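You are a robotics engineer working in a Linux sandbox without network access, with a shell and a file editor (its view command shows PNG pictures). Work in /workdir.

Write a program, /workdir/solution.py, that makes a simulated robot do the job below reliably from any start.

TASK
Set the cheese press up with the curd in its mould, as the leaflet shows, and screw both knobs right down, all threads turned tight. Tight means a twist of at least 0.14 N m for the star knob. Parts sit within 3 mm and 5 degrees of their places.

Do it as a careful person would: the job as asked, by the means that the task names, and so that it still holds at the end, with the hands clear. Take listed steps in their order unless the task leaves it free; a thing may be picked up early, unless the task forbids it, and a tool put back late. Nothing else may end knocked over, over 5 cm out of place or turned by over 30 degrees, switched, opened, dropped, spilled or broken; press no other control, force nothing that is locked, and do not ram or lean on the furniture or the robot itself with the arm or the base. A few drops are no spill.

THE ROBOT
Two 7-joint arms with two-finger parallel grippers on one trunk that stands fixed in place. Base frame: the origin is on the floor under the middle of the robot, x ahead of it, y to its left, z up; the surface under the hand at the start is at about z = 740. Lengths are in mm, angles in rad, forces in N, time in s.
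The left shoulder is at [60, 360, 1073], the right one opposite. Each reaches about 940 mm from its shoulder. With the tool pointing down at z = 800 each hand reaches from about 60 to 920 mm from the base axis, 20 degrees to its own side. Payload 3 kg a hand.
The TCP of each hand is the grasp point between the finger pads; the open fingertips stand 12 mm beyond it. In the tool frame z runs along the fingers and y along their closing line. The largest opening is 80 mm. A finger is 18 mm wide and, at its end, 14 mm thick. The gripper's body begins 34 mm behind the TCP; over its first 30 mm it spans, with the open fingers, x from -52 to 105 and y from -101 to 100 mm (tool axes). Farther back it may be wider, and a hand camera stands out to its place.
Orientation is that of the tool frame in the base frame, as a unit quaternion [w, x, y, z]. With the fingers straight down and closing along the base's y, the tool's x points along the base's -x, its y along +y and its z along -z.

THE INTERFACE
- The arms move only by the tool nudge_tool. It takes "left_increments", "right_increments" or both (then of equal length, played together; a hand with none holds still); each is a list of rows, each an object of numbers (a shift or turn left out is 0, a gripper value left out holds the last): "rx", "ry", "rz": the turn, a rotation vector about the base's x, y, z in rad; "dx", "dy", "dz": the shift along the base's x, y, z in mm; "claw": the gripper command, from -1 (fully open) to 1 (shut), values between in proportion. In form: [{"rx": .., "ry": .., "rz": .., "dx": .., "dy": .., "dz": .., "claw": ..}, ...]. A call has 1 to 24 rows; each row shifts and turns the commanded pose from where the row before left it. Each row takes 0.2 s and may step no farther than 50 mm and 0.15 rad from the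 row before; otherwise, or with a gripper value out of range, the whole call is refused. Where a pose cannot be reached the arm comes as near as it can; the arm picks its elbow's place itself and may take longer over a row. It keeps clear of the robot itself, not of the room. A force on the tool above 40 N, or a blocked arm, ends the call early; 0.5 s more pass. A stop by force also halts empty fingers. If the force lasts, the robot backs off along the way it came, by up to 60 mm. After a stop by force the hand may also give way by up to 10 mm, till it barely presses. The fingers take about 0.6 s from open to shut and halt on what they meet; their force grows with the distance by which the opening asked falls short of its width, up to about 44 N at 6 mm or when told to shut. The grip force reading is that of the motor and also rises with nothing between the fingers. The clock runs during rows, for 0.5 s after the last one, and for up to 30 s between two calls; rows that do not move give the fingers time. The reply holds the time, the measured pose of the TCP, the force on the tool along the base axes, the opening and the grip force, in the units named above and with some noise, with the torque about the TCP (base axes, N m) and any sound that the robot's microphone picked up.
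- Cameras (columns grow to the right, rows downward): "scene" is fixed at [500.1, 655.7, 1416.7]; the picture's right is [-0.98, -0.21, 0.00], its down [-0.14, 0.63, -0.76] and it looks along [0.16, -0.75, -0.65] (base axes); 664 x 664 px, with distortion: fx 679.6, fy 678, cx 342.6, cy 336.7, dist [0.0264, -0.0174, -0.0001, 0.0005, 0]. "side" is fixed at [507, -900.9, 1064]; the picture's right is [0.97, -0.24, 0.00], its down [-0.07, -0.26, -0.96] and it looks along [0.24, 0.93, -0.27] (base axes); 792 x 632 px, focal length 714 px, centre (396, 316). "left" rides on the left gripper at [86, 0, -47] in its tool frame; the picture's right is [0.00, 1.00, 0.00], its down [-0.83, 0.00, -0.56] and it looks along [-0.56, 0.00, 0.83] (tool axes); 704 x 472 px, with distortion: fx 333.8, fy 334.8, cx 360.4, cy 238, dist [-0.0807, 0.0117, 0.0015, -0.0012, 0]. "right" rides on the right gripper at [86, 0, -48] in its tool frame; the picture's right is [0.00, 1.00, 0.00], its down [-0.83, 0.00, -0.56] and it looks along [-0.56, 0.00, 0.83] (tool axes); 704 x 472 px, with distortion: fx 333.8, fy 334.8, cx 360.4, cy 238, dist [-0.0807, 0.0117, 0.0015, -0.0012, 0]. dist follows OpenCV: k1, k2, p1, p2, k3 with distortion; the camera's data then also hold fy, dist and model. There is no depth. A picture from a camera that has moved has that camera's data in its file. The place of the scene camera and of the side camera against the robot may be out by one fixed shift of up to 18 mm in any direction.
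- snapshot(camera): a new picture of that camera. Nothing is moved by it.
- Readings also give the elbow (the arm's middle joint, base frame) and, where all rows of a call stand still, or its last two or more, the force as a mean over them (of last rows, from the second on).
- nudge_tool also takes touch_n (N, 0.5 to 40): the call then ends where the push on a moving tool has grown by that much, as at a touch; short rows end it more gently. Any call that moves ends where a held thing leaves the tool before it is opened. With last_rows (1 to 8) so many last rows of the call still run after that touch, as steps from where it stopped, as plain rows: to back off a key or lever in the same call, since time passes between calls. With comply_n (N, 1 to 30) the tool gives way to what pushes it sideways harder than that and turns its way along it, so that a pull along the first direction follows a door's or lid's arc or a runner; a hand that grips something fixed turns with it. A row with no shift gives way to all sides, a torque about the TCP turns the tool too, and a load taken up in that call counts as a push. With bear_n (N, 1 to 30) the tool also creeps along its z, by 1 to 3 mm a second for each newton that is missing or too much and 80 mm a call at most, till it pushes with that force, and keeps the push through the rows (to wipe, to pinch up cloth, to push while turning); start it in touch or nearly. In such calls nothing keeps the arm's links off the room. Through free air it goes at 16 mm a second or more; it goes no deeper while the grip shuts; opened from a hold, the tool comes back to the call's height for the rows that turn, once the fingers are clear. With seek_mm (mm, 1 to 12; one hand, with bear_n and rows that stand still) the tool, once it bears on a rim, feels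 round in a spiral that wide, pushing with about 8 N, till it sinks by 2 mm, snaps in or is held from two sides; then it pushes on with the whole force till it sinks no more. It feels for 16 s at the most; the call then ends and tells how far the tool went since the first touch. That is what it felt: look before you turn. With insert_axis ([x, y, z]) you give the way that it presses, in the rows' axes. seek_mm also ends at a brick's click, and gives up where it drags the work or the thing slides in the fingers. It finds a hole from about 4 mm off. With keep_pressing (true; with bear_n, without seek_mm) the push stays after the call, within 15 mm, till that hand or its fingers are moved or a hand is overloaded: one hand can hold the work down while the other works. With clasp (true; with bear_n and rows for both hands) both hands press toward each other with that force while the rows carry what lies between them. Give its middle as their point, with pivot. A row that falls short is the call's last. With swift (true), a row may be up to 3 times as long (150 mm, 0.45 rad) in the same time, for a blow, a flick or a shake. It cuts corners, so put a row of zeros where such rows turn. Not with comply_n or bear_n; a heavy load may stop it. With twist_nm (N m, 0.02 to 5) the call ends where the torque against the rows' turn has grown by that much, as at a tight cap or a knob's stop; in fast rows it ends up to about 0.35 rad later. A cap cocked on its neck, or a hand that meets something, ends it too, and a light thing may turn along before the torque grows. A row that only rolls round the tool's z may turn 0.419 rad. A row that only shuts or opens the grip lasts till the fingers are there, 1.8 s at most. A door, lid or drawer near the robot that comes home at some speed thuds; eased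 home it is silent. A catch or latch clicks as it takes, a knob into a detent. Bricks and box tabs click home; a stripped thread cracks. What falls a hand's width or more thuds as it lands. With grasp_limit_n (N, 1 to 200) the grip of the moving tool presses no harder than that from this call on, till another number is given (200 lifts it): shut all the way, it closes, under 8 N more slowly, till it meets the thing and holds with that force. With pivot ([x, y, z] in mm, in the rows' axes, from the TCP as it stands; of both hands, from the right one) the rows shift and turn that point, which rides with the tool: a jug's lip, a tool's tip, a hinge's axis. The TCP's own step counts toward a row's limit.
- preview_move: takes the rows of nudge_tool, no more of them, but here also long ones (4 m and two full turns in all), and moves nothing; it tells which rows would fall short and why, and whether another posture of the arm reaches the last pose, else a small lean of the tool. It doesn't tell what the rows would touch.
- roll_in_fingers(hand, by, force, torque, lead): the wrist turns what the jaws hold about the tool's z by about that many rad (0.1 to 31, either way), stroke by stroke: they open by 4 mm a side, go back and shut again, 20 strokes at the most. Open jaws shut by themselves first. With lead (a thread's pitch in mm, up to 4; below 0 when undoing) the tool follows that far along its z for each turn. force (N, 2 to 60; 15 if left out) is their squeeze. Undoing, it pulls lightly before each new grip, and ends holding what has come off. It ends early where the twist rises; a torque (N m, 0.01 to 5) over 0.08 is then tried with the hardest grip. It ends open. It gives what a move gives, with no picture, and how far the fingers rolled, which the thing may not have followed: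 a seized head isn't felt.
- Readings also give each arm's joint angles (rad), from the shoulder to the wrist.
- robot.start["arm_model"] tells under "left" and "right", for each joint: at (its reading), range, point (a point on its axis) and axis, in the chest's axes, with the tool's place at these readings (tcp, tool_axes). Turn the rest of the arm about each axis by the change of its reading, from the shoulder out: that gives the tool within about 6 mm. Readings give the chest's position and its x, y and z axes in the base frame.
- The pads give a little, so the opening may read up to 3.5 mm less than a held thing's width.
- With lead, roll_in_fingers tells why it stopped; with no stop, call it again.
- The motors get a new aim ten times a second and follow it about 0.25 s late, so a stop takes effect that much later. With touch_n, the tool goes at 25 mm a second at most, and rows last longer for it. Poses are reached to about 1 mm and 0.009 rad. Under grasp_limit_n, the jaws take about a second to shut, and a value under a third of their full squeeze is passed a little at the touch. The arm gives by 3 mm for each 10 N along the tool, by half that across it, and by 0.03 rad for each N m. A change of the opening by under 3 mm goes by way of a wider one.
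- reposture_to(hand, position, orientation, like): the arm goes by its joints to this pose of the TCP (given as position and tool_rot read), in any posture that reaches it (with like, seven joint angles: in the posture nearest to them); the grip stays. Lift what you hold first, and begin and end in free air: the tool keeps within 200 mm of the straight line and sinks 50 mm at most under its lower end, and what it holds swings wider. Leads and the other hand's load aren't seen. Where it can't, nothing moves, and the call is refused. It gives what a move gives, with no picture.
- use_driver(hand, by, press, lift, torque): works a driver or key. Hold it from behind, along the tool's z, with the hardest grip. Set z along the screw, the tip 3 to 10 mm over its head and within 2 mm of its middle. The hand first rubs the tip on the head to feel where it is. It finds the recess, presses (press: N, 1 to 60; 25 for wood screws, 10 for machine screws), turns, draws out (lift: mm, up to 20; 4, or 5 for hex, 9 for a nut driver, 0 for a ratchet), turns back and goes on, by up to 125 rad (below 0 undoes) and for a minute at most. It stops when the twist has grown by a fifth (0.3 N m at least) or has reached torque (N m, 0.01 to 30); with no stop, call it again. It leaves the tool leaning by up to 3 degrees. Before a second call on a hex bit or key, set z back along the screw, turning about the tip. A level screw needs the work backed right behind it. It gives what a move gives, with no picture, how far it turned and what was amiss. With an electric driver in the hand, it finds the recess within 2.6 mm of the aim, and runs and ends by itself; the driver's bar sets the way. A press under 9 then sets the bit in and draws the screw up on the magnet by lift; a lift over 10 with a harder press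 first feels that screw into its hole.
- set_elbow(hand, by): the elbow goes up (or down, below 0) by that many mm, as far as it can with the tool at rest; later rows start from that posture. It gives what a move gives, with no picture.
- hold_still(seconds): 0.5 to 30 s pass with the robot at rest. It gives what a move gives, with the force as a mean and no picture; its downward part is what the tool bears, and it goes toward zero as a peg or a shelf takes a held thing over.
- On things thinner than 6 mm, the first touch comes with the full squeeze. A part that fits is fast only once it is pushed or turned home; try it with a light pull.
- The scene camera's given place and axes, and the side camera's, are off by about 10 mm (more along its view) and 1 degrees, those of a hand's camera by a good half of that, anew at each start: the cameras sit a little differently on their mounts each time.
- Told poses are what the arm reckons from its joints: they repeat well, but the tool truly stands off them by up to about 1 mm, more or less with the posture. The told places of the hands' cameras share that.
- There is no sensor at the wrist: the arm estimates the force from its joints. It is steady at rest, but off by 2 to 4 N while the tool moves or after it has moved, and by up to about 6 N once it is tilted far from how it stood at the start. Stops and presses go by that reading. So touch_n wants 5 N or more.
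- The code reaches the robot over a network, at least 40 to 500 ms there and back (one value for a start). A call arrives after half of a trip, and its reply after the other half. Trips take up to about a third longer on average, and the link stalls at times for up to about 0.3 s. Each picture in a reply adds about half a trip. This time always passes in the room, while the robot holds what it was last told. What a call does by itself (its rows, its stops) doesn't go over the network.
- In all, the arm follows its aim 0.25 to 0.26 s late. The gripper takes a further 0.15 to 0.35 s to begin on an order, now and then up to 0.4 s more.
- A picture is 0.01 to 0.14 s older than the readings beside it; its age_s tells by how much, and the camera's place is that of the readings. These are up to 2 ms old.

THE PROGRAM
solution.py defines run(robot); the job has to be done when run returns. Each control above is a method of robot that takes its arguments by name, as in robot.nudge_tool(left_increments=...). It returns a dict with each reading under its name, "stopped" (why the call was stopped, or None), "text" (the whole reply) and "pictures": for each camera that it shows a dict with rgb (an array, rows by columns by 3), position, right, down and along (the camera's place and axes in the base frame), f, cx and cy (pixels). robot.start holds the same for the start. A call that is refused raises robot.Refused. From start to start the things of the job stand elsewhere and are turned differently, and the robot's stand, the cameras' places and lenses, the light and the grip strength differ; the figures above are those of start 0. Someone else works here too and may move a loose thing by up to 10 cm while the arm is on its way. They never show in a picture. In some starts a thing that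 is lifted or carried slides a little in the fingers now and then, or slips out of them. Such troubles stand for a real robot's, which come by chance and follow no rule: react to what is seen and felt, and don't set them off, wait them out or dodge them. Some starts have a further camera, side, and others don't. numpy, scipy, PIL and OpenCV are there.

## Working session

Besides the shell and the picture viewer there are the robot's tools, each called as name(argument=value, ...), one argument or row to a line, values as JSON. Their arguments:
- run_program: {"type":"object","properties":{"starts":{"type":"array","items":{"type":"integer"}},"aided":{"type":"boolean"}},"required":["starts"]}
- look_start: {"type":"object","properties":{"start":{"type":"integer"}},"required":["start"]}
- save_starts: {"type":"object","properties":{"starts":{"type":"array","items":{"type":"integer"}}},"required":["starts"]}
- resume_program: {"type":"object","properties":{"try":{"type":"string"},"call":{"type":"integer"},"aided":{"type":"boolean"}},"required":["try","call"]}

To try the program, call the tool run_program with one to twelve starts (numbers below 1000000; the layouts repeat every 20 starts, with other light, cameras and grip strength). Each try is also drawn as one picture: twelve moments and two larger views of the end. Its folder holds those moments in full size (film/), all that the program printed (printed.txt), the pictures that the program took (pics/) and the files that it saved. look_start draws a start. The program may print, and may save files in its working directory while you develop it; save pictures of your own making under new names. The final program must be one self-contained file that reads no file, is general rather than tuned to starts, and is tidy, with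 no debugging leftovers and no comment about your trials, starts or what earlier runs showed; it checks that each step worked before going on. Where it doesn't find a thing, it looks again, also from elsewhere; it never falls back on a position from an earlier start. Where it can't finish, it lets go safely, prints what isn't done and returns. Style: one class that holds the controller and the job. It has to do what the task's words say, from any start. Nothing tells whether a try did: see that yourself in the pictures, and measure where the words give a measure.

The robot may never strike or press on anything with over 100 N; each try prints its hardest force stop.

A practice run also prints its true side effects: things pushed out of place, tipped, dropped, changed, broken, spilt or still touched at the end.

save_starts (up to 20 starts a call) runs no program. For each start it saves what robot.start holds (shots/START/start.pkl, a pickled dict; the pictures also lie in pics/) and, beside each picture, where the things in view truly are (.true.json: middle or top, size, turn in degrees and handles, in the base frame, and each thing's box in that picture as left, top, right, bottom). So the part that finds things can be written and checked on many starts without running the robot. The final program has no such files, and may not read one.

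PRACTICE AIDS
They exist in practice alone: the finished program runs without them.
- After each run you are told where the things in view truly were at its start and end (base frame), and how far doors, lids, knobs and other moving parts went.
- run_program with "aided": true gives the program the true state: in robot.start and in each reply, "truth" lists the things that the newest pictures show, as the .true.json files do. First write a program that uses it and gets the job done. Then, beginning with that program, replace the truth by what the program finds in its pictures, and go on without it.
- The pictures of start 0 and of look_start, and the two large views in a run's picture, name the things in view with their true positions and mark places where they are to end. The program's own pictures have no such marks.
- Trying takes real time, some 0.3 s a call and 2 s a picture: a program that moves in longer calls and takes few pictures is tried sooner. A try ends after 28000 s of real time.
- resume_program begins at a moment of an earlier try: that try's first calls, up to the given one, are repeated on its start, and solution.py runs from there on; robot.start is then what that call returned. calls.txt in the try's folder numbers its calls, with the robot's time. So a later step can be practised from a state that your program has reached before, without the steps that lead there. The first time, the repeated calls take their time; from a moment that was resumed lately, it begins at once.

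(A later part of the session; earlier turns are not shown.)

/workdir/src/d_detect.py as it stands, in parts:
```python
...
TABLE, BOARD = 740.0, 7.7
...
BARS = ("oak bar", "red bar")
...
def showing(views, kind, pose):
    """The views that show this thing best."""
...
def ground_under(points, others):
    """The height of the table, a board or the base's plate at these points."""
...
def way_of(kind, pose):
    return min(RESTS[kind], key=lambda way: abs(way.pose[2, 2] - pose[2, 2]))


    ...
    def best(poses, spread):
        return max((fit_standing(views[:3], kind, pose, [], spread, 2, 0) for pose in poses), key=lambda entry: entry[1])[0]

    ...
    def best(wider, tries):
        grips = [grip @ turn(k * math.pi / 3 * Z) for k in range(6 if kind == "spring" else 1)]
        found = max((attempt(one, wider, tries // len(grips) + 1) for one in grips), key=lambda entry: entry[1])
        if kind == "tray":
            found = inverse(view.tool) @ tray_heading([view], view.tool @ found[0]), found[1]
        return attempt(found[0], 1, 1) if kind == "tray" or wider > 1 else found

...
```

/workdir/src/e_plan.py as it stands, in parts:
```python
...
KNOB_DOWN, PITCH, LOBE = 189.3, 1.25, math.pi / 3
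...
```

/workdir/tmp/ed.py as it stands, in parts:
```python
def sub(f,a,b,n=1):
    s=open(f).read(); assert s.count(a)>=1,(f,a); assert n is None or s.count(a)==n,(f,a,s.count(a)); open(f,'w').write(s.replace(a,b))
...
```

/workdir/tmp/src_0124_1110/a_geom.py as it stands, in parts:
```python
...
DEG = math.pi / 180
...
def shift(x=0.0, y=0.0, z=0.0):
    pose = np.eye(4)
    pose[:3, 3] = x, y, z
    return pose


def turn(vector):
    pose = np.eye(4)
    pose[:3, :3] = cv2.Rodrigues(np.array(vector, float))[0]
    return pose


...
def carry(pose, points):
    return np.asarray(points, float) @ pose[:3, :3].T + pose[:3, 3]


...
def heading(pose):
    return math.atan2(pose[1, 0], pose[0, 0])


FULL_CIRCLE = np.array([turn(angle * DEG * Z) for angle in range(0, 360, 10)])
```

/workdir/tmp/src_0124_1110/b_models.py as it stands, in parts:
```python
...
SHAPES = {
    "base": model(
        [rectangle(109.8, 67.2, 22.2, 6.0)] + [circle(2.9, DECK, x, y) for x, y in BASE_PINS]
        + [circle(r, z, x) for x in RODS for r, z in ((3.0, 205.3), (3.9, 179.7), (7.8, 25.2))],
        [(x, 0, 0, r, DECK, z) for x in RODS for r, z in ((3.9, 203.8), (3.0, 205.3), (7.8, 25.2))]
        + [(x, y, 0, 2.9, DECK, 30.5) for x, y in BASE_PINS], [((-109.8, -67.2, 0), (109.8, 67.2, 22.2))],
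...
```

```bash
cd /workdir && sed -n 520,630p src/f_job.py; cat src/d_detect.py
```

```text
            return None
        lag = (heading(pose) - heading(knob.pose) + LOBE / 4) % LOBE - LOBE / 4
        knob.pose = shift(*pose[:3, 3]) @ turn((heading(knob.pose) + lag) * Z)
        return lag

    def stroke(self, hand, knob, angle, manner):
        """Grips a knob, turns it down by that angle or until it resists, and lets go.
        Gives how far the hand went and whether it was resisted."""
        start, axis = self.tool(hand), shift(*knob.pose[:3, 3])
        self.shut(hand, manner.grip)
        tools = [axis @ shift(z=-part * (PITCH / (2 * math.pi) + 0.7 / angle)) @ turn(-part * Z) @ inverse(axis) @ start
                 for part in steps(0, angle, 0.14)]
        gripped = self.width(hand) > 30
        resisted = gripped and not self.play(hand, rows_through(tools, 20, 0.149), twist_nm=manner.twist)
        turned, gripped = -heading(self.tool(hand) @ inverse(start)), self.width(hand) > 30
        self.open_to(hand, 48)
        if not gripped:
            raise RuntimeError("the fingers lost the knob")
        knob.pose = raised(knob.pose, -PITCH * turned / (2 * math.pi)) @ turn(-turned * Z)
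        return turned, resisted

    def screw_down(self, knob, x):
        """Turns a knob down its rod, stroke by stroke. The twist that the arm feels is rough, so each sign of
        resistance is followed by a short, firm stroke: the knob is tight once it is seen to stay behind in that."""
        plan = plan_strokes(self.scene(knob), self.base.pose @ shift(x, 0, KNOB_DOWN))
        if not np.isfinite(plan.cost):
            raise RuntimeError("there is no way to turn the knob")
        hand, manner, resisted = plan.hand, RUNNING, False

        def hold(angle):
            return shift(*knob.pose[:3, 3]) @ turn(angle * Z) @ plan.grip

        def on_lobes(highest):
            return highest - (highest - heading(knob.pose)) % LOBE

        self.travel(hand, raised(hold(on_lobes(plan.high + 0.1)), 40))
        self.open_to(hand, 48)
        self.descend(hand, raised(hold(on_lobes(plan.high + 0.1)), 35))
        view = self.look(hand)
        self.sight_base([view])
        if self.sight_knob(view, knob) is None:
            self.forget(knob)
        angle = on_lobes(plan.high + 0.1)
        self.descend(hand, hold(angle))
        for _ in range(int(12 * 2 * math.pi / (plan.high - plan.low))):
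            lag = self.sight_knob(self.look(hand), knob)
            if lag is None:
                raise RuntimeError("the knob does not show between the fingers")
            if manner is FIRM and lag > 0.25 and not resisted:
                self.check_seated(hand, x, KNOB_DOWN)
                self.tightened.append(knob)
                return
            manner = FIRM if resisted or abs(lag) > 0.06 else RUNNING
            angle = on_lobes(angle + LOBE / 2)
            if np.abs(difference(self.tool(hand), hold(angle)) / (1, 1, 1, 0.02, 0.02, 0.06)).max() > 1:
                self.move(hand, hold(angle))
            turned, resisted = self.stroke(hand, knob, 0.4 if manner is FIRM else max(angle - plan.low, 0.8), manner)
            way_back = steps(angle - turned, on_lobes(plan.high + 0.1), 0.14)
            self.move(hand, *map(hold, way_back[1:]))
            angle = way_back[-1]
        raise RuntimeError("the knob does not get tight")

    # ---- the job

    def progress(self):
        return len(self.fitted) + len(self.tightened)

    def next_leg(self):
        if self.base is None:
            self.survey()
        elif sum(part.kind == "knob" for part in self.fitted) > len(self.tightened):
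            self.screw_down(self.fitted[-1], RODS[len(self.tightened)])
        elif self.held:
            self.place(*STEPS[len(self.fitted)])
        elif self.lost:
            self.find(self.lost.pop())
        elif not self.fitted and self.legs[0] < LEGS_PER_STEP / 2 and (part := self.stranded()):
            self.gather(part)
        else:
            self.fetch(*STEPS[len(self.fitted)])

    def clear_away(self):
        if self.held and self.holding():
            self.put_aside()
        self.held = None
        if self.busy:
            self.park(self.busy)

    def attempt(self, leg):
        try:
            leg()
        except (RuntimeError, ValueError, self.robot.Refused) as trouble:
            print("Setback:", trouble)

    def run(self):
        while len(self.tightened) < len(RODS) and self.legs[self.progress()] < LEGS_PER_STEP:
            self.legs[self.progress()] += 1
            self.attempt(self.next_leg)
        for _ in range(3):
            self.attempt(self.clear_away)
        undone = [f"fit the {kind}" for kind, _ in STEPS[len(self.fitted):]]
        undone += ["screw a knob down"] * (len(RODS) - len(self.tightened))
        print("Not done: " + ", ".join(undone) if undone else "The press is set up and both knobs are tight.")


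def run(robot):
    CheesePress(robot).run()


# ---------------------------------------------------------------- finding things on the table

TABLE, BOARD = 740.0, 7.7
AREA = (520.0, 1040.0, -700.0, 660.0)
CELL = 1.6
PARTS = {"tray": 1, "mould": 1, "curd": 1, "follower": 1, "pusher": 1, "oak bar": 1, "spring": 2, "red bar": 1,
         "collar": 2, "knob": 2}
BOARDS = ("square board", "peg board")
GROUNDS = ("base", *BOARDS)
BARS = ("oak bar", "red bar")
FLAT = ("tray", *BARS)
ROUND = ("mould", "curd", "follower", "pusher", "spring", "collar")
FAINT = ("base", "mould", "curd", "pusher", "spring")
EITHER_WAY_UP = ("mould", "curd", "pusher", "spring", "collar")

# Against the bare table: log brightness, log red over green, log green over blue; then how far brightness strays.
COLOURS = {
    "base": (-0.29, -0.29, -0.40, 0.35), "tray": (0.15, -0.25, -0.34, 0.7), "mould": (0.45, -0.21, -0.33, 0.4),
    "curd": (0.41, -0.17, -0.11, 0.25), "follower": (0.07, -0.63, -0.68, 0.4), "pusher": (-0.03, 0.05, 0.01, 0.3),
    "oak bar": (-0.2, 0.06, 0.04, 0.3), "spring": (-0.25, -0.63, 0.0, 0.5), "red bar": (-0.35, 0.62, -0.27, 0.4),
    "collar": (-0.2, 0.01, 0.62, 0.6), "knob": (-0.65, -0.26, -0.38, 0.45), "square board": (0.19, -0.11, -0.12, 0.25),
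    "peg board": (0.19, -0.11, -0.12, 0.25), "leaflet": (0.35, -0.21, -0.33, 0.4), "table": (0.0, 0.0, 0.0, 0.35),
}


def stance(kind, pose):
    """The pose, shifted so that the part's middle is over the origin and its lowest point is level with it."""
    shape = SHAPES[kind]
    return shift(*-carry(pose, shape.height / 2 * Z)[:2], -carry(pose, shape.skin)[:, 2].min()) @ pose


def rest(level, turns=1, span=math.pi, pose=shift(), basin=0):
    """A way to lie: with its clearest outline at that level, and tried at so many headings.
    A part comes to lie so if it is let go tipped by less than the basin, in degrees, from that pose."""
    return Record(level=level, pose=pose, basin=basin * DEG, tip=angle_between(pose[:3, 2], Z),
                  headings=(np.arange(turns) - turns // 2) * span / turns)


def fallen(kind, tip, level, turns, span=math.pi, basin=8):
    return rest(level, turns, span, stance(kind, turn(tip * DEG * (X if kind in BARS else Y))), basin)


# The first way is the right one; parts that have slipped from the fingers may lie in the others.
RESTS = {
    "base": [rest(22, 60)], "tray": [rest(16, 24, 2 * math.pi, basin=55)],
    "oak bar": [rest(18, 60, basin=40), fallen("oak bar", 90, 40, 60)],
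    "red bar": [rest(12, 60, basin=40), fallen("red bar", 90, 24, 60)],
    "mould": [rest(64, basin=32), fallen("mould", 90, 38, 18)],
    "curd": [rest(46, basin=32), fallen("curd", 90, 32, 18)],
    "follower": [rest(7, basin=72), fallen("follower", 137, 22, 24, 2 * math.pi)],
    "pusher": [rest(35, basin=32), fallen("pusher", 90, 25, 18)],
    "spring": [rest(28, basin=20), fallen("spring", 90, 9, 15)],
    "collar": [rest(9, basin=45), fallen("collar", 90, 13, 12)],
    "knob": [rest(18, 4, math.pi / 3, basin=28), fallen("knob", 45, 16, 18, 2 * math.pi, 15),
             fallen("knob", 90, 28, 18, 2 * math.pi, 16), fallen("knob", 180, 11, 4, math.pi / 3)],
    "square board": [rest(8, 30, math.pi / 2)], "peg board": [rest(8, 60)],
    "leaflet": [rest(2, 21, 0.5, shift(z=2) @ turn(-57 * DEG * Y))],
}


def log_colour(image):
    logs = np.log(np.maximum(cv2.transform(image, np.linalg.inv(OPPONENT)), 0) + 6)
    return cv2.transform(logs, np.array([[1 / 3, 1 / 3, 1 / 3], [1, -1, 0], [0, 1, -1]]))


def likeness(colour, kind):
    """From 0 to 1, how much these colours, taken against the table's, are those of the kind."""
    *mean, stray = COLOURS[kind]
    spread = 0.055 + 0.16 * math.hypot(*mean[1:])
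    return np.exp(-0.5 * (((colour - np.float32(mean)) / np.float32([stray, spread, spread])) ** 2).sum(-1))


def fingers_in(view):
    """The fingers and their pose in the camera's frame."""
    return fingers(view.opening), inverse(view.camera) @ view.tool


def beside_fingers(view):
    """A mask of the pixels that the fingers leave free."""
    mask = np.ones(view.image.shape[:2], np.uint8)
    shape, pose = fingers_in(view)
    for low, high in shape.boxes:
        corners = project(view, carry(pose, list(itertools.product(*zip(low - 1.5, high + 1.5)))))
        cv2.fillConvexPoly(mask, cv2.convexHull(corners.astype(np.int32)), 0)
    return mask


def from_above(view, height):
    """The picture redrawn on a level plane, with the weight that each cell of it deserves."""
    x, y = np.meshgrid(*[np.arange(low + 1.5 * CELL, high, 4 * CELL) for low, high in (AREA[:2], AREA[2:])])
    points = carry(inverse(view.camera), np.stack([x, y, height + 0 * x], -1))
    weight = (points[..., 2] > 0.5 * np.abs(points[..., :2]).max(-1)) * (300 / np.linalg.norm(points, axis=-1)) ** 4
    pixels, weight = (cv2.resize(a.astype(np.float32), None, fx=4, fy=4) for a in (project(view, points), weight))
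    free = cv2.remap(beside_fingers(view), pixels, None, cv2.INTER_NEAREST)
    return sample(view, pixels), np.minimum(weight, 2) * cv2.erode(free, np.ones((3, 3), np.uint8))


def table_colour(views):
    """The colour of the bare table in these pictures: the middle one of their wood colours."""
    colours = np.vstack([log_colour(image)[weight > 0.2] for image, weight in (from_above(view, TABLE) for view in views)])
    return np.median(colours[(colours[:, 1] > 0.12) & (colours[:, 2] > 0.15)], 0)


def plan_view(views, kind, height):
    """What the views agree on in a level plane: the direction of its edges, and where it has the kind's colour."""
    edges, colour, total = 0.0, 0.0, 0.02
    for view in views:
        image, weight = from_above(view, height)
        dx, dy = (cv2.Sobel(image, cv2.CV_32F, k, 1 - k) / (8 * (image[..., :1] + 30)) for k in (1, 0))
        xx, yy, xy = (dx * dx).sum(-1), (dy * dy).sum(-1), (dx * dy).sum(-1)
        edges = edges + np.stack([xx - yy, 2 * xy]) * weight / (xx + yy + 0.03 ** 2)
        colour = colour + likeness(log_colour(image) - view.table, kind) * weight
        total = total + weight
    return Record(edges=edges / total, colour=colour / total)


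def stencil(points, values, half):
    grid = np.zeros((2 * half + 1, 2 * half + 1), np.float32)
    cells = np.clip(np.rint(points[:, :2] / CELL).astype(int) + half, 0, 2 * half)
    np.add.at(grid, (cells[:, 1], cells[:, 0]), values / len(points))
    return grid


def guesses(kind, way, views, ground, count=8):
    """The poses at which the outline and the colour of a shape that lies that way best meet the plan view."""
    shape, pose, plan = SHAPES[kind], way.pose, plan_view(views, kind, ground + way.level)
    eye = carry(inverse(pose), 1e4 * Z)
    edges = edges_from(shape, eye)
    edges = edges[~hidden(shape, edges[:, :3], eye)]
    points, tangents, face = carry(pose, edges[:, :3]), edges[:, 3:] @ pose[:3, :3].T, carry(pose, shape.skin[::3])
    near = (np.abs(points[:, 2] - way.level) < 7) & (np.abs(tangents[:, 2]) < 0.9)
    points, tangents, face = points[near], tangents[near], face[np.abs(face[:, 2] - way.level - 19) < 21]
    reach, scores = np.linalg.norm(np.vstack([points, face])[:, :2], axis=1).max(), []
    half, plain = int(reach / CELL) + 7, kind in PARTS and way.tip > 0  # A plain outline must also stand out.

    def meeting(image, weights):
        return cv2.filter2D(image, -1, weights, borderType=cv2.BORDER_CONSTANT)

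    for angle in way.headings:
        border, inside = carry(turn(angle * Z), points), stencil(carry(turn(angle * Z), face), 1.0, half)
        double = 2 * (np.arctan2(tangents[:, 0], -tangents[:, 1]) + angle)
        outline = sum(meeting(channel, stencil(border, values, half) - plain * values.mean() * inside)
                      for channel, values in zip(plan.edges, (np.cos(double), np.sin(double))))
        filling = meeting(plan.colour, inside - 0.7 * plain * stencil(circle(reach + 8, 0), 1.0, half))
        scores.append(np.maximum(outline, 0) * np.maximum(filling, 0))
    best, found = np.max(scores, 0), []
    for _ in range(count):
        row, column = np.unravel_index(best.argmax(), best.shape)
        angle = way.headings[np.argmax([score[row, column] for score in scores])]
        place = shift(AREA[0] + CELL * column, AREA[2] + CELL * row, ground)
        found.append((float(best[row, column]), place @ turn(angle * Z) @ pose))
        cv2.circle(best, (int(column), int(row)), int(min(shape.radius, 25) / CELL) + 2, 0, -1)
    return found


def thing_sight(view, shape, pose, others=(), first=0):
    """A shape in a view, behind the fingers and other things; six parameters from the first on move it."""
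    back = inverse(view.camera)
    blockers = [fingers_in(view)] + [(SHAPES[other.kind], back @ other.pose) for other in others]
    return Record(view=view, shape=shape, blockers=blockers, depends=range(first, first + 6),
                  pose=lambda change: back @ nudged(pose, change[first:first + 6]))


def showing(views, kind, pose):
    """The views that show this thing best."""
    def distance(view):
        middle = carry(inverse(view.camera) @ pose, SHAPES[kind].height / 2 * Z)
        inside = middle[2] > 20 and in_picture(view, project(view, middle), -SHAPES[kind].radius / 2)
        return np.linalg.norm(middle) if inside else math.inf
    ranked = sorted(views, key=distance)
    return [view for view in ranked[:5] if distance(view) < min(650, 1.7 * distance(ranked[0]) + 150)]


def colour_share(sights, kind):
    """How much the visible surface of the sighted thing has the colour of its kind."""
    shares = []
    for sight in sights:
        pose, shape = sight.pose(np.zeros(6)), sight.shape
        skin = shape.skin[::len(shape.skin) // 300]
        points = carry(pose, skin[~hidden(shape, skin, inverse(pose)[:3, 3])])
        pixels = project(sight.view, points)
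        keep = in_picture(sight.view, pixels) & (points[:, 2] > 20)
        for other, where in sight.blockers:
            keep &= ~hidden(other, carry(inverse(where), points), inverse(where)[:3, 3], 0.4)
        if keep.any():
            shares.append(likeness(log_colour(sample(sight.view, pixels[None, keep]))[0] - sight.view.table, kind))
< truncated lines 296-332 >
...@ inverse(way.pose))[2, 2] < 0.9995


def tray_heading(views, pose):
    """The tray's pose, turned about its axis to where its spout and its pins show best."""
    turned = [pose @ turn(angle * DEG * Z) for angle in range(-27, 28, 3)]
    fits = [fit([thing_sight(view, TRAY_MARKS, one) for view in views], [0.3, 0.3, 0.2, 0, 0, 0.03]) for one in turned]
    best = np.argmax([share for _, share in fits])
    return turned[best] @ turn(fits[best][0][5] * Z)


def settle(kind, pose, views, others=(), slack=3.0):
    """Fits a thing to the views: resting on the ground or, where that shows clearly better, leaning freely."""
    shape, views, way, seeds = SHAPES[kind], showing(views, kind, pose), way_of(kind, pose), []

    def novel(seed):
        return all(np.abs(difference(seed, other)[2:] * (0.5, 30, 30, 0)).max() > 1 for other in seeds)

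    for x, y in ((0, 0), (2, 2), (-2, 2), (-2, -2), (2, -2)) if kind in PARTS else ():
        if novel(seed := resting(kind, way, shift(-x, -y) @ pose, others, (3 * x, 3 * y))):
            seeds.append(seed)
    if novel(pose) or leans(way, pose):
        seeds.append(pose)
    if kind == "knob" and 0 < way.tip < 3:  # On its rim it rolls like a wheel.
        seeds = [seed @ turn(angle * DEG * Z) for seed in seeds[::max(1, len(seeds) - 1)] for angle in (0, 30, 15, 45)]
    spin = 0.0 if kind in ROUND and pose[2, 2] > 0.7 else min(0.15, 2 * slack / shape.radius)
    blockers, tried = [other for other in others if other.kind == "base" or other.pose[2, 3] > TABLE + DECK], []

    def attempt(seed, rise, lean, tries, handicap):
        sights = [thing_sight(view, shape, seed, blockers) for view in views]
        change, share = fit_widely(sights, np.array([slack, slack, rise, lean, lean, spin]), tries, 0.62)
        share *= abs(angle_between(nudged(seed, change)[:3, 2], Z) - way.tip) < max(way.basin + 0.1, 0.4)
        tried.append((share - handicap, share, nudged(seed, change)))

    for seed in seeds:
        attempt(seed, *((1.2, 0.03) if leans(way, seed) and kind in PARTS else (0.7, 0.003)), 2, 0.01 * min(len(tried), 3))
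    if kind in PARTS and not way.tip and 0.3 < max(entry[1] for entry in tried) < 0.6:
        attempt(max(tried, key=lambda entry: entry[0])[2], 4, min(0.15, 9 / shape.radius), 3, 0.1)
    _, share, pose = max(tried, key=lambda entry: entry[0])
    if kind == "tray":
        pose, share = fit_standing(views, kind, tray_heading(views, pose), blockers, [1, 1, 0.5, 0.005, 0.005, 0.01], 1)
    colour = colour_share([thing_sight(view, shape, pose, blockers) for view in views], kind)
    return Record(kind=kind, pose=pose, share=share, colour=colour, score=share * math.sqrt(colour))


def sure(thing):
    return thing.share > 0.42 and thing.colour > (0.03 if thing.share > 0.6 else 0.1)


def overlap(thing, other):
    """Whether two things would stand in the same place."""
    middle = carry(inverse(other.pose) @ thing.pose, SHAPES[thing.kind].height / 2 * Z)
    if other.kind == "leaflet":
        return abs(middle[1]) < SHAPES["leaflet"].radius and middle[2] < 14
    if other.kind in BARS and middle[2] > SHAPES[other.kind].height + 2.5:
        return False
    reach = np.clip(max(SHAPES[thing.kind].radius, SHAPES[other.kind].radius), 14, 20 if thing.kind in PARTS else 150)
    return np.linalg.norm(middle - SHAPES[other.kind].height / 2 * Z) < reach and (thing.kind in PARTS) == (other.kind in PARTS)


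def distinct(things, others):
    """The things that stand neither where an earlier one does, nor where one of the others does."""
    kept = []
    for thing in things:
        if not any(overlap(thing, other) for other in [*kept, *others]):
            kept.append(thing)
    return kept


def touches(point, things):
    """Whether the point lies close to the surface of one of these things."""
    return any(np.linalg.norm(SHAPES[thing.kind].skin[::3] - carry(inverse(thing.pose), point), axis=1).min() < 10
               for thing in things)


def detect(kind, views, count, others, way=0, grounds=(0, BOARD)):
    """So many of the likeliest things of a kind that lie that way in the views, best first, apart from the others."""
    found = []
    for ground in grounds if kind in PARTS else (0,):
        found += [guess for guess in guesses(kind, RESTS[kind][way], views, TABLE + ground)
                  if ground < DECK or touches(np.r_[guess[1][:2, 3], TABLE + ground], others)]
    things = []
    for likelihood, pose in sorted(found, key=lambda guess: -guess[0]):
        clear = [thing for thing in things if thing.share > 0.55 and thing.colour > 0.15 and kind not in BOARDS]
        if len(clear) >= count or len(things) >= 8 or likelihood < (0.02 if way else 0.04):
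            break
        if not any(overlap(Record(kind=kind, pose=pose), other) for other in [*clear, *others]):
            things.append(settle(kind, pose, views, others))
    return distinct(sorted(things, key=lambda thing: -thing.score), others)[:count]


def detect_boards(views):
    """The two boards. They look much alike, so each is tried at both places."""
    pairs = itertools.product(*(detect(kind, views, 2, []) for kind in BOARDS))
    return max((distinct(pair, []) for pair in pairs), key=lambda pair: sum(board.share for board in pair), default=[])


def propped(guess, views, others):
    """A flat part at about the place of a guess, with one side propped up on something."""
    kind, views, level = guess.kind, showing(views, guess.kind, guess.pose), turn(heading(guess.pose) * Z)
    x, y, _ = carry(guess.pose, SHAPES[kind].height / 2 * Z)
    foot = shift(x, y, ground_under(np.array([[x, y, TABLE]]), others)[0])
    if kind == "tray":
        leans = [turn(tip * DEG * side[:3, 0]) for tip in (15, 30, 45) for side in FULL_CIRCLE[::4]]
    else:
        leans = [turn(tip * DEG * level[:3, 1]) for tip in range(-32, 33, 4)]

    def best(poses, spread):
        return max((fit_standing(views[:3], kind, pose, [], spread, 2, 0) for pose in poses), key=lambda entry: entry[1])[0]

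    pose = best([foot @ stance(kind, lean @ level) for lean in leans], [5, 5, 4, 0.1, 0.1, 0.05])
    if kind == "tray":
        pose = best(pose @ FULL_CIRCLE[::2], [1.5, 1.5, 1.5, 0.02, 0.02, 0.1])
    return settle(kind, pose, views, others)


def detect_anyhow(kind, views, others):
    """The likeliest things of a kind, best first, whichever way they lie: on the table, a board or the press."""
    tops = [other.pose[2, 3] + SHAPES[other.kind].height - TABLE for other in others if other.kind in BARS]
    grounds = (0, BOARD, DECK, *[top for top in tops if top > 2 * DECK])
    found = [thing for way in range(len(RESTS[kind])) for thing in detect(kind, views, 2, others, way, grounds)]
    for guess in list(found) if kind in FLAT else ():
        if all(thing.share < 0.58 for thing in found) and (thing := propped(guess, views, others)).share > 0.55:
            found.append(thing)
    return distinct(sorted(found, key=lambda thing: 0.02 * bool(way_of(kind, thing.pose).tip) - thing.share - sure(thing)), [])


def confirm(guess, views, others):
    """The thing that views from nearby show best at about the place of a guess."""
    found = [settle(guess.kind, guess.pose, views, others), *detect_anyhow(guess.kind, views, others)]
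    return max((thing for thing in found if np.linalg.norm((thing.pose - guess.pose)[:2, 3]) < 60), key=lambda thing: thing.share)


def face_pins(base, views):
    """Turns the base round if its pins show better at the other side."""
    pins = model([circle(2.9, z, x, y, 1.0) for x, y in BASE_PINS for z in (DECK, DECK + 7)],
                 [(x, y, 0, 2.9, DECK, DECK + 8) for x, y in BASE_PINS])
    base.pose = max((base.pose, base.pose @ turn(math.pi * Z)), key=lambda pose: fit(
        [thing_sight(view, pins, pose) for view in showing(views, "base", pose)], [0.5, 0.5, 0.5, 0, 0, 0])[1])


def detect_all(views):
    """The base, the boards, the leaflet and the parts that stand the right way up."""
    things = detect("base", views, 1, [])
    for base in things:
        face_pins(base, views)
    things += detect_boards(views) + detect("leaflet", views, 1, [])
    for kind, count in PARTS.items():
        things += detect(kind, views, count, things)
    return things


def adjust(views, mounts, things, by_pads):
    """Fits the cameras' mounts and the things' poses together to all views. Gives both, and how well they fit."""
    first = {hand: 6 * k for k, hand in enumerate(mounts)}
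    sights = [pad_sight(view, mounts[view.hand], first[view.hand]) for view in views if by_pads]
    for place, thing in zip(itertools.count(6 * len(mounts), 6), things):
        for view in showing(views, thing.kind, thing.pose):
            def pose(change, view=view, thing=thing, place=place):
                camera = view.tool @ nudged(mounts[view.hand], change[first[view.hand]:][:6])
                return inverse(camera) @ nudged(thing.pose, change[place:place + 6])
            sights.append(Record(view=view, shape=SHAPES[thing.kind], blockers=[fingers_in(view)], pose=pose,
                                 depends=np.r_[first[view.hand] + np.arange(6), place + np.arange(6)]))
    spreads = [[*[1 if by_pads else 4] * 3, 0.008, 0.008, 0.008]] * len(mounts)
    spreads += [[2, 2, 0.7, 0.002, 0.002, 0 if thing.kind in ROUND else 0.01] for thing in things]
    changes, share = fit(sights, np.ravel(spreads))
    changes = changes.reshape(-1, 6)
    return Record(mounts={hand: nudged(mounts[hand], change) for hand, change in zip(mounts, changes)}, share=share,
                  things=[Record(kind=thing.kind, pose=nudged(thing.pose, change))
                          for thing, change in zip(things, changes[len(mounts):])])


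def calibrate(views, mounts, things):
    """Gives the cameras' mounts, and sets the things' poses right. Where little of the pads shows they may mislead,
    so the mounts are also sought by the things alone, and only then matched to the pads."""
    plain, other = adjust(views, mounts, things, True), Record(mounts=mounts, things=things)
    for _ in range(3):
        other = adjust(views, other.mounts, other.things, False)
    for hand, mount in other.mounts.items():
        sights = [pad_sight(view, mount) for view in views if view.hand == hand]
        other.mounts[hand] = nudged(mount, fit_widely(sights, np.array([0.8, 0.6, 0.8, 0.001, 0.001, 0.001]), 8, 0.9, 7)[0])
    other = adjust(views, other.mounts, other.things, True)
    best = other if other.share > plain.share + 0.02 else plain
    for thing, better in zip(things, best.things):
        thing.pose = better.pose
    return best.mounts


def clasped(kind, grip):
    """A part's pose in the tool's frame as the shut pads square it: a frame between the pads, and the part in that."""
    pads = carry(inverse(grip), 5 * Z)
    middle = np.array([pads[0] * (kind in BARS), 0, pads[2]])
    frame, axis = shift(*carry(grip, middle)), unit(grip[:3, 2] * (1, 0, 1))
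    frame[:3, :3] = np.c_[np.cross(Y, axis), Y, axis]
    frame[1, 3] = math.copysign(50.5, frame[1, 3]) if kind == "tray" else 0
    spin = heading(inverse(frame) @ grip)
    if kind in BARS:
        spin = math.pi * round(spin / math.pi)
    return frame, turn(spin * Z) @ shift(*-middle)


def fit_held(view, kind, grip):
    """A held part's pose in the tool's frame and how well it shows there: as it was, unless it has clearly slid."""
    shape = COIL if kind == "spring" else SHAPES[kind]
    squash = np.diag([1, min(1, (view.opening - 0.5) / 54.2) if kind == "curd" else 1, 1, 1])
    spin = {"tray": 0.03, "knob": 0.1, "spring": 0.5}.get(kind, 0.0 if kind in ROUND else 0.006)
    spread = np.array([1.0, 0.4, 1.0, 0.03 if kind == "tray" else 0.008, 0.025, spin])
    # A pose must not seem to fit better for hiding the faint edges.
    expected = visible_points([thing_sight(view, shape, view.tool @ grip)])

    def attempt(grip, wider, tries):
        frame, local = clasped(kind, grip)
        seen = inverse(view.camera) @ view.tool @ frame
        sight = Record(view=view, shape=shape, blockers=[fingers_in(view)], depends=range(6),
                       pose=lambda change: seen @ nudged(np.eye(4), change) @ squash @ local)
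        change, share = fit_widely([sight], spread * (wider, 1, wider, 1, wider, 1), tries, 1.0, 7 + 2 * wider, expected)
        return frame @ nudged(np.eye(4), change) @ local, share

    def best(wider, tries):
        grips = [grip @ turn(k * math.pi / 3 * Z) for k in range(6 if kind == "spring" else 1)]
        found = max((attempt(one, wider, tries // len(grips) + 1) for one in grips), key=lambda entry: entry[1])
        if kind == "tray":
            found = inverse(view.tool) @ tray_heading([view], view.tool @ found[0]), found[1]
        return attempt(found[0], 1, 1) if kind == "tray" or wider > 1 else found

    steady, slid = best(1, 1), best(5, 30)
    upward = max(0, (view.tool @ (slid[0] - steady[0]))[2, 3])
    found, share = slid if slid[1] > steady[1] + 0.05 + 0.02 * upward else steady
    return found @ turn(-heading(inverse(grip) @ found) * (kind in ROUND) * Z), share


def fit_standing(views, kind, pose, others, spread, tries=3, enough=0.5):
    """A thing's pose near the given one, behind the others and what the hand held, and how well it shows there."""
    sights = [thing_sight(view, SHAPES[kind], pose, [*others, *view.load]) for view in views]
    change, share = fit_widely(sights, np.array(spread, float), tries, enough, 12 if tries > 1 else 0)
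    return nudged(pose, change), share


def fit_base(views, pose, fitted):
    """The base's pose and how well it shows there: close to the given one, or else pushed or swung about a rod."""
    close = fit_standing(views, "base", pose, fitted, [1.5, 1.5, 0.7, 0.001, 0.001, 0.01])
    fits = [(close[1] + 0.08, close)]
    for angle, x in itertools.product((0, 7, -7, 14, -14, 21, -21, 28, -28), RODS) if close[1] < 0.6 else ():
        swung = pose @ shift(x) @ turn(angle * DEG * Z) @ shift(-x)
        wider = fit_standing(views, "base", swung, fitted, [6, 6, 0.7, 0.001, 0.001, 0.06], 12, 0.68)
        fits.append((wider[1], wider))
        if wider[1] > 0.68:
            break
    return max(fits, key=lambda entry: entry[0])[1]


def in_sight(views, thing, others):
    """Whether enough of a thing's edges would show in these views to fit it."""
    return visible_points([thing_sight(view, SHAPES[thing.kind], thing.pose, [*others, *view.load]) for view in views]) >= 20


def fit_rod_tops(views, base, rods):
    """The base's pose, shifted so that the tops of these rods are just where the views show them."""
    sights = []
    for view, x in itertools.product(views, rods):
        sights.append(thing_sight(view, SHAPES["rod top"], base, view.load))
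        sights[-1].pose = lambda change, pose=sights[-1].pose, x=x: pose(change) @ shift(x)
    change, share = fit(sights, [0.7, 0.7, 0.5, 0, 0, 0.003 * (len(rods) - 1)])
    return nudged(base, change), share
```

```bash
cd /workdir && cat tmp/rv.py; ls; ls runs 2>/dev/null | tail -5
```

```text
from dev import *
import json
def load_run(run):
    d=glob.glob(f'/workdir/runs/{run}*')[0]; D=pickle.load(open(d+'/looks.pkl','rb')); D['dir']=d
    if D['bare'] is not None: D['bare']=np.unpackbits(D['bare'])[:MAP_SIZE.prod()]>0
    return D
def get(D,call):
    LL=[l for l in D['looks'] if 'view' in l]; k=[l['call'] for l in LL].index(call); L=LL[k]; v=Record(**L['view'])
    F=sorted([f for f in glob.glob(f"{D['dir']}/pics/*.png") if f.endswith(('left.png','right.png'))],key=lambda f:int(os.path.basename(f).split('_')[0])); f=F[len(F)-len(LL)+k]
    v.rgb=cv2.imread(f)[:,:,::-1]; im=cv2.transform(np.asarray(v.rgb,np.float32),OPPONENT); im[...,1:]=cv2.GaussianBlur(im[...,1:],(0,0),0.7); v.image=im
    return v,Record(**L['state'])
def state(D,call):
    return Record(**[l for l in D['looks'] if l['call']<=call][-1]['state'])
def items(v,S,only=None):
    back=inverse(v.camera); T=[]
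    for t in S.things:
        pose=v.tool@S.held.grip if S.held and t is S.held.part else t.pose
        if only is None or t.kind in only: T.append((SHAPES[t.kind],back@pose))
    return [(s,p,[fingers_in(v)]+[o for o in T if o[1] is not p]) for s,p in T]
def full(v,its,gamma=0.8):
    im=(255*(v.rgb[:,:,::-1]/255.)**gamma).astype(np.uint8).copy()
    for shape,pose,bl in its:
        t=trace(v,shape,pose,bl,3)
        if t is None: continue
        ok=(t.strength*np.exp(-0.5*(t.places/0.8)**2)).max(1)
        for (x,y),o in zip(t.pixels,ok): cv2.circle(im,(int(x*16),int(y*16)),12,(0,255,0) if o>0.4 else (255,0,255),-1,cv2.LINE_AA,4)
    return im[::-1,::-1]
if __name__=='__main__':
    D=load_run(sys.argv[1]); ims=[]
    for a in sys.argv[2:]:
        raw=a.endswith('r'); v,S=get(D,int(a.rstrip('r'))); ims.append(full(v,[] if raw else items(v,S)))
    grid(ims,'tmp/m1.png',min(2,len(ims)),1.0 if len(ims)<=4 else 0.75)
build.sh
pics
runs
shots
solution.py
src
start0
tmp
029_start172
029_start174
029_start176
029_start178
029_start179
```

```bash
cd /workdir && cat tmp/ed.py && sed -n 185,226p src/d_detect.py && grep -n "def plan_righting" -A32 src/e_plan.py && ls tmp/*.py | head -80
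```

```text
def sub(f,a,b,n=1):
    s=open(f).read(); assert s.count(a)>=1,(f,a); assert n is None or s.count(a)==n,(f,a,s.count(a)); open(f,'w').write(s.replace(a,b))
B='src/b_models.py'; C='src/c_vision.py'; D='src/d_detect.py'; E='src/e_plan.py'; F='src/f_job.py'; ZZ='src/z_debug.py'
        for other, where in sight.blockers:
            keep &= ~hidden(other, carry(inverse(where), points), inverse(where)[:3, 3], 0.4)
        if keep.any():
            shares.append(likeness(log_colour(sample(sight.view, pixels[None, keep]))[0] - sight.view.table, kind))
    return float(np.concatenate(shares).mean()) if shares else 0.0


def ground_under(points, others):
    """The height of the table, a board or the base's plate at these points."""
    heights = np.full(len(points), TABLE)
    for other in others:
        if other.kind in GROUNDS:
            (_, high), = SHAPES[other.kind].boxes
            inside = (np.abs(carry(inverse(other.pose), points)[:, :2]) < high[:2]).all(1)
            heights[inside] = np.maximum(heights[inside], TABLE + high[2])
    return heights


def resting(kind, way, pose, others, sway):
    """How a thing that lies that way, with its outline about where the pose has it, rests on the ground.
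    Over an edge it tips as if its weight were shifted by sway."""
    seen = carry(pose @ inverse(way.pose), way.level * Z)
    level = turn(heading(pose @ inverse(way.pose)) * Z)
    skin = carry(level @ way.pose, SHAPES[kind].skin[::3])
    skin, lean = skin[skin[:, 2] < skin[:, 2].min() + 8], np.eye(4)
    lowest, slope = skin[:, 2].min(), 0 if way.tip else 0.55
    for _ in range(2):
        foot = seen - way.level * lean[:3, 2]
        needed = ground_under(skin + foot, others) - skin[:, 2] + lowest
        plane = linprog([1, *sway], -np.c_[np.ones(len(skin)), skin[:, :2]], -needed,
                        bounds=[(None, None), (-slope, slope), (-slope, slope)]).x
        lean = turn_between(Z, [-plane[1], -plane[2], 1])
    return shift(*(seen - way.level * lean[:3, 2])[:2], plane[0]) @ lean @ level @ way.pose


def way_of(kind, pose):
    return min(RESTS[kind], key=lambda way: abs(way.pose[2, 2] - pose[2, 2]))


def leans(way, pose):
    return (pose @ inverse(way.pose))[2, 2] < 0.9995

373:def plan_righting(part, others, bare, snags):
374-    """How to take a fallen part and tip it, so that it comes to stand, or to lie more nearly so, or at least handier."""
375-    kind, width, tools = part.kind, 2 * SHAPES[part.kind].radius, rim_grips(part)
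376-    scene, without, now = relief([part, *others], snags), relief(others, snags), way_of(kind, part.pose)
377-    aims = [(way.tip + share * way.basin, 6 * share ** 2 + 10 * math.sqrt(way.tip))
378-            for way in RESTS[kind] if way.tip < now.tip for share in (0, 0.35, 0.7, 1)]
379-    aims += [(math.pi - tip, cost) for tip, cost in aims if kind in EITHER_WAY_UP] + [(now.tip, 45)]
380-    options = []
381-    for tool, (tip, cost), sign in itertools.product(tools, aims, (-1, 1)):
382-        angle = sign * tip - math.atan2(part.pose[:3, 2] @ np.cross(tool[:3, 1], Z), part.pose[2, 2])
383-        if (turn(angle * tool[:3, 1]) @ tool)[2, 2] < -0.55:
384-            options.append((tool, stance(kind, turn(angle * tool[:3, 1]) @ part.pose), cost))
385-    tools, stances, extra = (np.array(column) for column in zip(*options))
386-    opening, taking, best = min(80, width + 14), {}, Record(cost=math.inf)
387-    for hand in SIDES:
388-        costs, needs = judge(scene, hand, tools, opening, 2, 1.0, 60)
389-        taking[hand] = Record(tools=tools, costs=costs + extra, rises=needs, openings=np.full(len(tools), opening))
390-    spots = [spot for spot in free_spots(without, "mould" if width > 30 else "pusher", others, bare) if spot[0, 3] > 600]
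391-    spots, grips = sorted(spots, key=lambda spot: np.linalg.norm((spot - part.pose)[:2, 3])), stances @ inverse(part.pose) @ tools
392-    for spot in spots[::len(spots) // 24 + 1]:
393-        plan = cheapest(taking, {hand: set_downs(without, hand, kind, spot, grips, width) for hand in SIDES})
394-        if plan.cost < best.cost - 1.5:
395-            best, plan.spot, plan.stance, plan.width = plan, spot, stances[plan.grip], width
396-    return best
397-
398-
399-def moved(things, change):
400-    return [Record(kind=thing.kind, pose=change @ thing.pose) for thing in things]
401-
402-
403-def pick_cost(part, others, snags):
404-    scene = relief([part, *others], snags)
405-    if way_of(part.kind, part.pose).tip:
tmp/b16.py
tmp/ba.py
tmp/bar5.py
tmp/base.py
tmp/boards.py
tmp/boards2.py
tmp/c.py
tmp/c137.py
tmp/c156.py
tmp/c170.py
tmp/c209.py
tmp/cf.py
tmp/crop.py
tmp/crop2.py
tmp/curd.py
tmp/d1.py
tmp/d2.py
tmp/d3.py
tmp/d4.py
tmp/d5.py
tmp/d6.py
tmp/det1.py
tmp/det2.py
tmp/det3.py
tmp/det4.py
tmp/det5.py
tmp/det6.py
tmp/det7.py
tmp/dev.py
tmp/diag.py
tmp/diag2.py
tmp/dims.py
tmp/drag3.py
tmp/e1.py
tmp/e10.py
tmp/e11.py
tmp/e12.py
tmp/e2.py
tmp/e3.py
tmp/e4.py
tmp/e5.py
tmp/e6.py
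tmp/e7.py
tmp/e8.py
tmp/e9.py
tmp/e_plan_overhang.py
tmp/ebase.py
tmp/ed.py
tmp/f_job_old.py
tmp/far.py
tmp/fh.py
tmp/fing.py
tmp/fing2.py
tmp/hands.py
tmp/hang.py
tmp/held.py
tmp/kn5.py
tmp/kn6.py
tmp/l15.py
tmp/l15b.py
tmp/lay.py
tmp/lay2.py
tmp/m170.py
tmp/mk10.py
tmp/mkres.py
tmp/mnt.py
tmp/mont.py
tmp/p1.py
tmp/p2.py
tmp/p3.py
tmp/p4.py
tmp/p5.py
tmp/p6.py
tmp/pk.py
tmp/plan1.py
tmp/prop1.py
tmp/q.py
tmp/rand.py
tmp/right1.py
tmp/right2.py
```

```bash
cd /workdir && cp -r src tmp/src_0124_1350 && python3 - <<'EOF'
exec(open('tmp/ed.py').read())
sub(D,'''    """A flat part at about the place of a guess, with one side propped up on something."""
    kind, views, level = guess.kind, showing(views, guess.kind, guess.pose), turn(heading(guess.pose) * Z)
    x, y, _ = carry(guess.pose, SHAPES[kind].height / 2 * Z)
    foot = shift(x, y, ground_under(np.array([[x, y, TABLE]]), others)[0])
    if kind == "tray":
        leans = [turn(tip * DEG * side[:3, 0]) for tip in (15, 30, 45) for side in FULL_CIRCLE[::4]]
    else:
        leans = [turn(tip * DEG * level[:3, 1]) for tip in range(-32, 33, 4)]
''','''    """A part at about the place of a guess, with one side propped up on something."""
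    kind, views, way = guess.kind, showing(views, guess.kind, guess.pose), way_of(guess.kind, guess.pose)
    level = turn(heading(guess.pose @ inverse(way.pose)) * Z) @ way.pose
    x, y, _ = carry(guess.pose, SHAPES[kind].height / 2 * Z)
    foot = shift(x, y, ground_under(np.array([[x, y, TABLE]]), others)[0])
    if kind in BARS:
        leans = [turn(tip * DEG * np.cross(Z, level[:3, 0])) for tip in range(-32, 33, 4)]
    else:
        tips = (15, 30, 45) if kind == "tray" else (12, 25)
        leans = [turn(tip * DEG * side[:3, 0]) for tip in tips for side in FULL_CIRCLE[::4]]
''')
sub(D,'''    if kind == "tray":
        pose = best(pose @ FULL_CIRCLE[::2], [1.5, 1.5, 1.5, 0.02, 0.02, 0.1])
''','''    if kind in ("tray", "knob"):
        turned = FULL_CIRCLE[::2] if kind == "tray" else [turn(k * LOBE / 4 * Z) for k in range(4)]
        pose = best(pose @ turned, [1.5, 1.5, 1.5, 0.02, 0.02, 0.1])
''')
sub(D,"max(way.basin + 0.1, 0.4)","max(way.basin + 0.1, 0.55)")
EOF
grep -n "FULL_CIRCLE =\|LOBE\b.*=" src/*.py | head; cat tmp/dev.py | head -30; grep -n "Setback\|search\|find" runs/029_start171/log.txt | head -70
```

```text
src/a_geom.py:79:FULL_CIRCLE = np.array([turn(angle * DEG * Z) for angle in range(0, 360, 10)])
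src/e_plan.py:169:KNOB_DOWN, PITCH, LOBE = 189.3, 1.25, math.pi / 3
import sys,glob,pickle,os
sys.path.insert(0,'/workdir/tmp')
from pk import grid
for _f in sorted(glob.glob('/workdir/src/[a-y]_*.py')): exec(compile(open(_f).read(),_f,'exec'))
np.set_printoptions(suppress=True,precision=3,linewidth=200)
if 'CAMERA_MOUNT' not in globals():
    CAMERA_MOUNT=shift(86,0,-47.5); CAMERA_MOUNT[:3,:3]=Rotation.from_matrix(np.array([[0,1,0],[-0.8269,0,-0.5624],[-0.5624,0,0.8269]]).T).as_matrix()
def loadv(f):
    r=pickle.load(open(f,'rb')); h,p=list(r['pictures'].items())[0]; st=r['read']
    v=make_view(h,p,st[h+'_position'],st[h+'_grip_width']); v.rgb=p['rgb']; v.f=f; v.told=np.array(p['position']); return v
def overlay(v,items,size=360,pad=12,box=None,gamma=0.75,raw=False):
    U=[]
    for shape,pose,bl in items:
        t=trace(v,shape,pose,bl,3)
        if t is not None:
            ok=(t.strength*np.exp(-0.5*(t.places/0.8)**2)).max(1); U.append(np.c_[t.pixels,ok])
    U=np.vstack(U) if U else np.array([[352,236,0.]])
    if box is None:
        lo=U[:,:2].min(0)-pad; hi=U[:,:2].max(0)+pad; c=(lo+hi)/2; s=(hi-lo).max()
    else: c=np.array(box[:2],float); s=box[2]
    k=size/s; A=np.array([[-k,0,size/2+k*c[0]],[0,-k,size/2+k*c[1]]])
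    im=cv2.warpAffine((255*(v.rgb[:,:,::-1]/255.)**gamma).astype(np.uint8),A,(size,size),flags=cv2.INTER_CUBIC)
    if not raw:
      for x,y,o in U:
        q=A@[x,y,1]; cv2.circle(im,(int(q[0]*16),int(q[1]*16)),14,(0,255,0) if o>0.4 else (255,0,255),-1,cv2.LINE_AA,4)
    return im
def truth(s):
    import json
    th={}
    for c in ['left','right','scene','side']:
337:[430] PRINT Setback: the right arm was stopped: stopped in row 8 (right hand): the held thing left the tool; the commanded pose is now the measured one
340:[432] PRINT Setback: the red bar is not where it was
342:[432]   search red bar
658:[749] PRINT Setback: the right arm was stopped: stopped in row 11 (right hand): the held thing left the tool; the commanded pose is now the measured one
661:[751] PRINT Setback: the knob is not where it was
663:[751]   search knob
878:[812] PRINT Setback: the knob is not where it was
880:[812]   search knob
967:[838] PRINT Setback: the knob is not where it was
969:[838]   search knob
1243:[929] PRINT Setback: the knob is not where it was
1245:[929]   search knob
1591:[1042] PRINT Setback: the knob is not where it was
1593:[1042]   search knob
1704:[1087]   search base
1740:[1138] PRINT Setback: the base was not where it had been
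1773:[1162] PRINT Setback: the knob is not where it was
1775:[1162]   search knob
2089:[1265]   search base
2107:[1317] PRINT Setback: the base was not where it had been
2112:[1328] PRINT Setback: the knob is not where it was
2114:[1328]   search knob
2254:[1406]   search base
2270:[1458] PRINT Setback: the base was not where it had been
2292:[1468]   search base
2315:[1520] PRINT Setback: the base was not where it had been
2337:[1530]   search base
2357:[1582] PRINT Setback: the base was not where it had been
2379:[1592]   search base
2394:[1644] PRINT Setback: the base was not where it had been
2416:[1654]   search base
2440:[1707] PRINT Setback: the base was not where it had been
2462:[1717]   search base
2481:[1768] PRINT Setback: the base was not where it had been
2503:[1778]   search base
2520:[1832] PRINT Setback: the base was not where it had been
2542:[1842]   search base
2558:[1894] PRINT Setback: the base was not where it had been
2580:[1904]   search base
2598:[1955] PRINT Setback: the base was not where it had been
2621:[1966]   search base
2636:[2018] PRINT Setback: the base was not where it had been
2658:[2028]   search base
2682:[2080] PRINT Setback: the base was not where it had been
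2704:[2090]   search base
2723:[2141] PRINT Setback: the base was not where it had been
```

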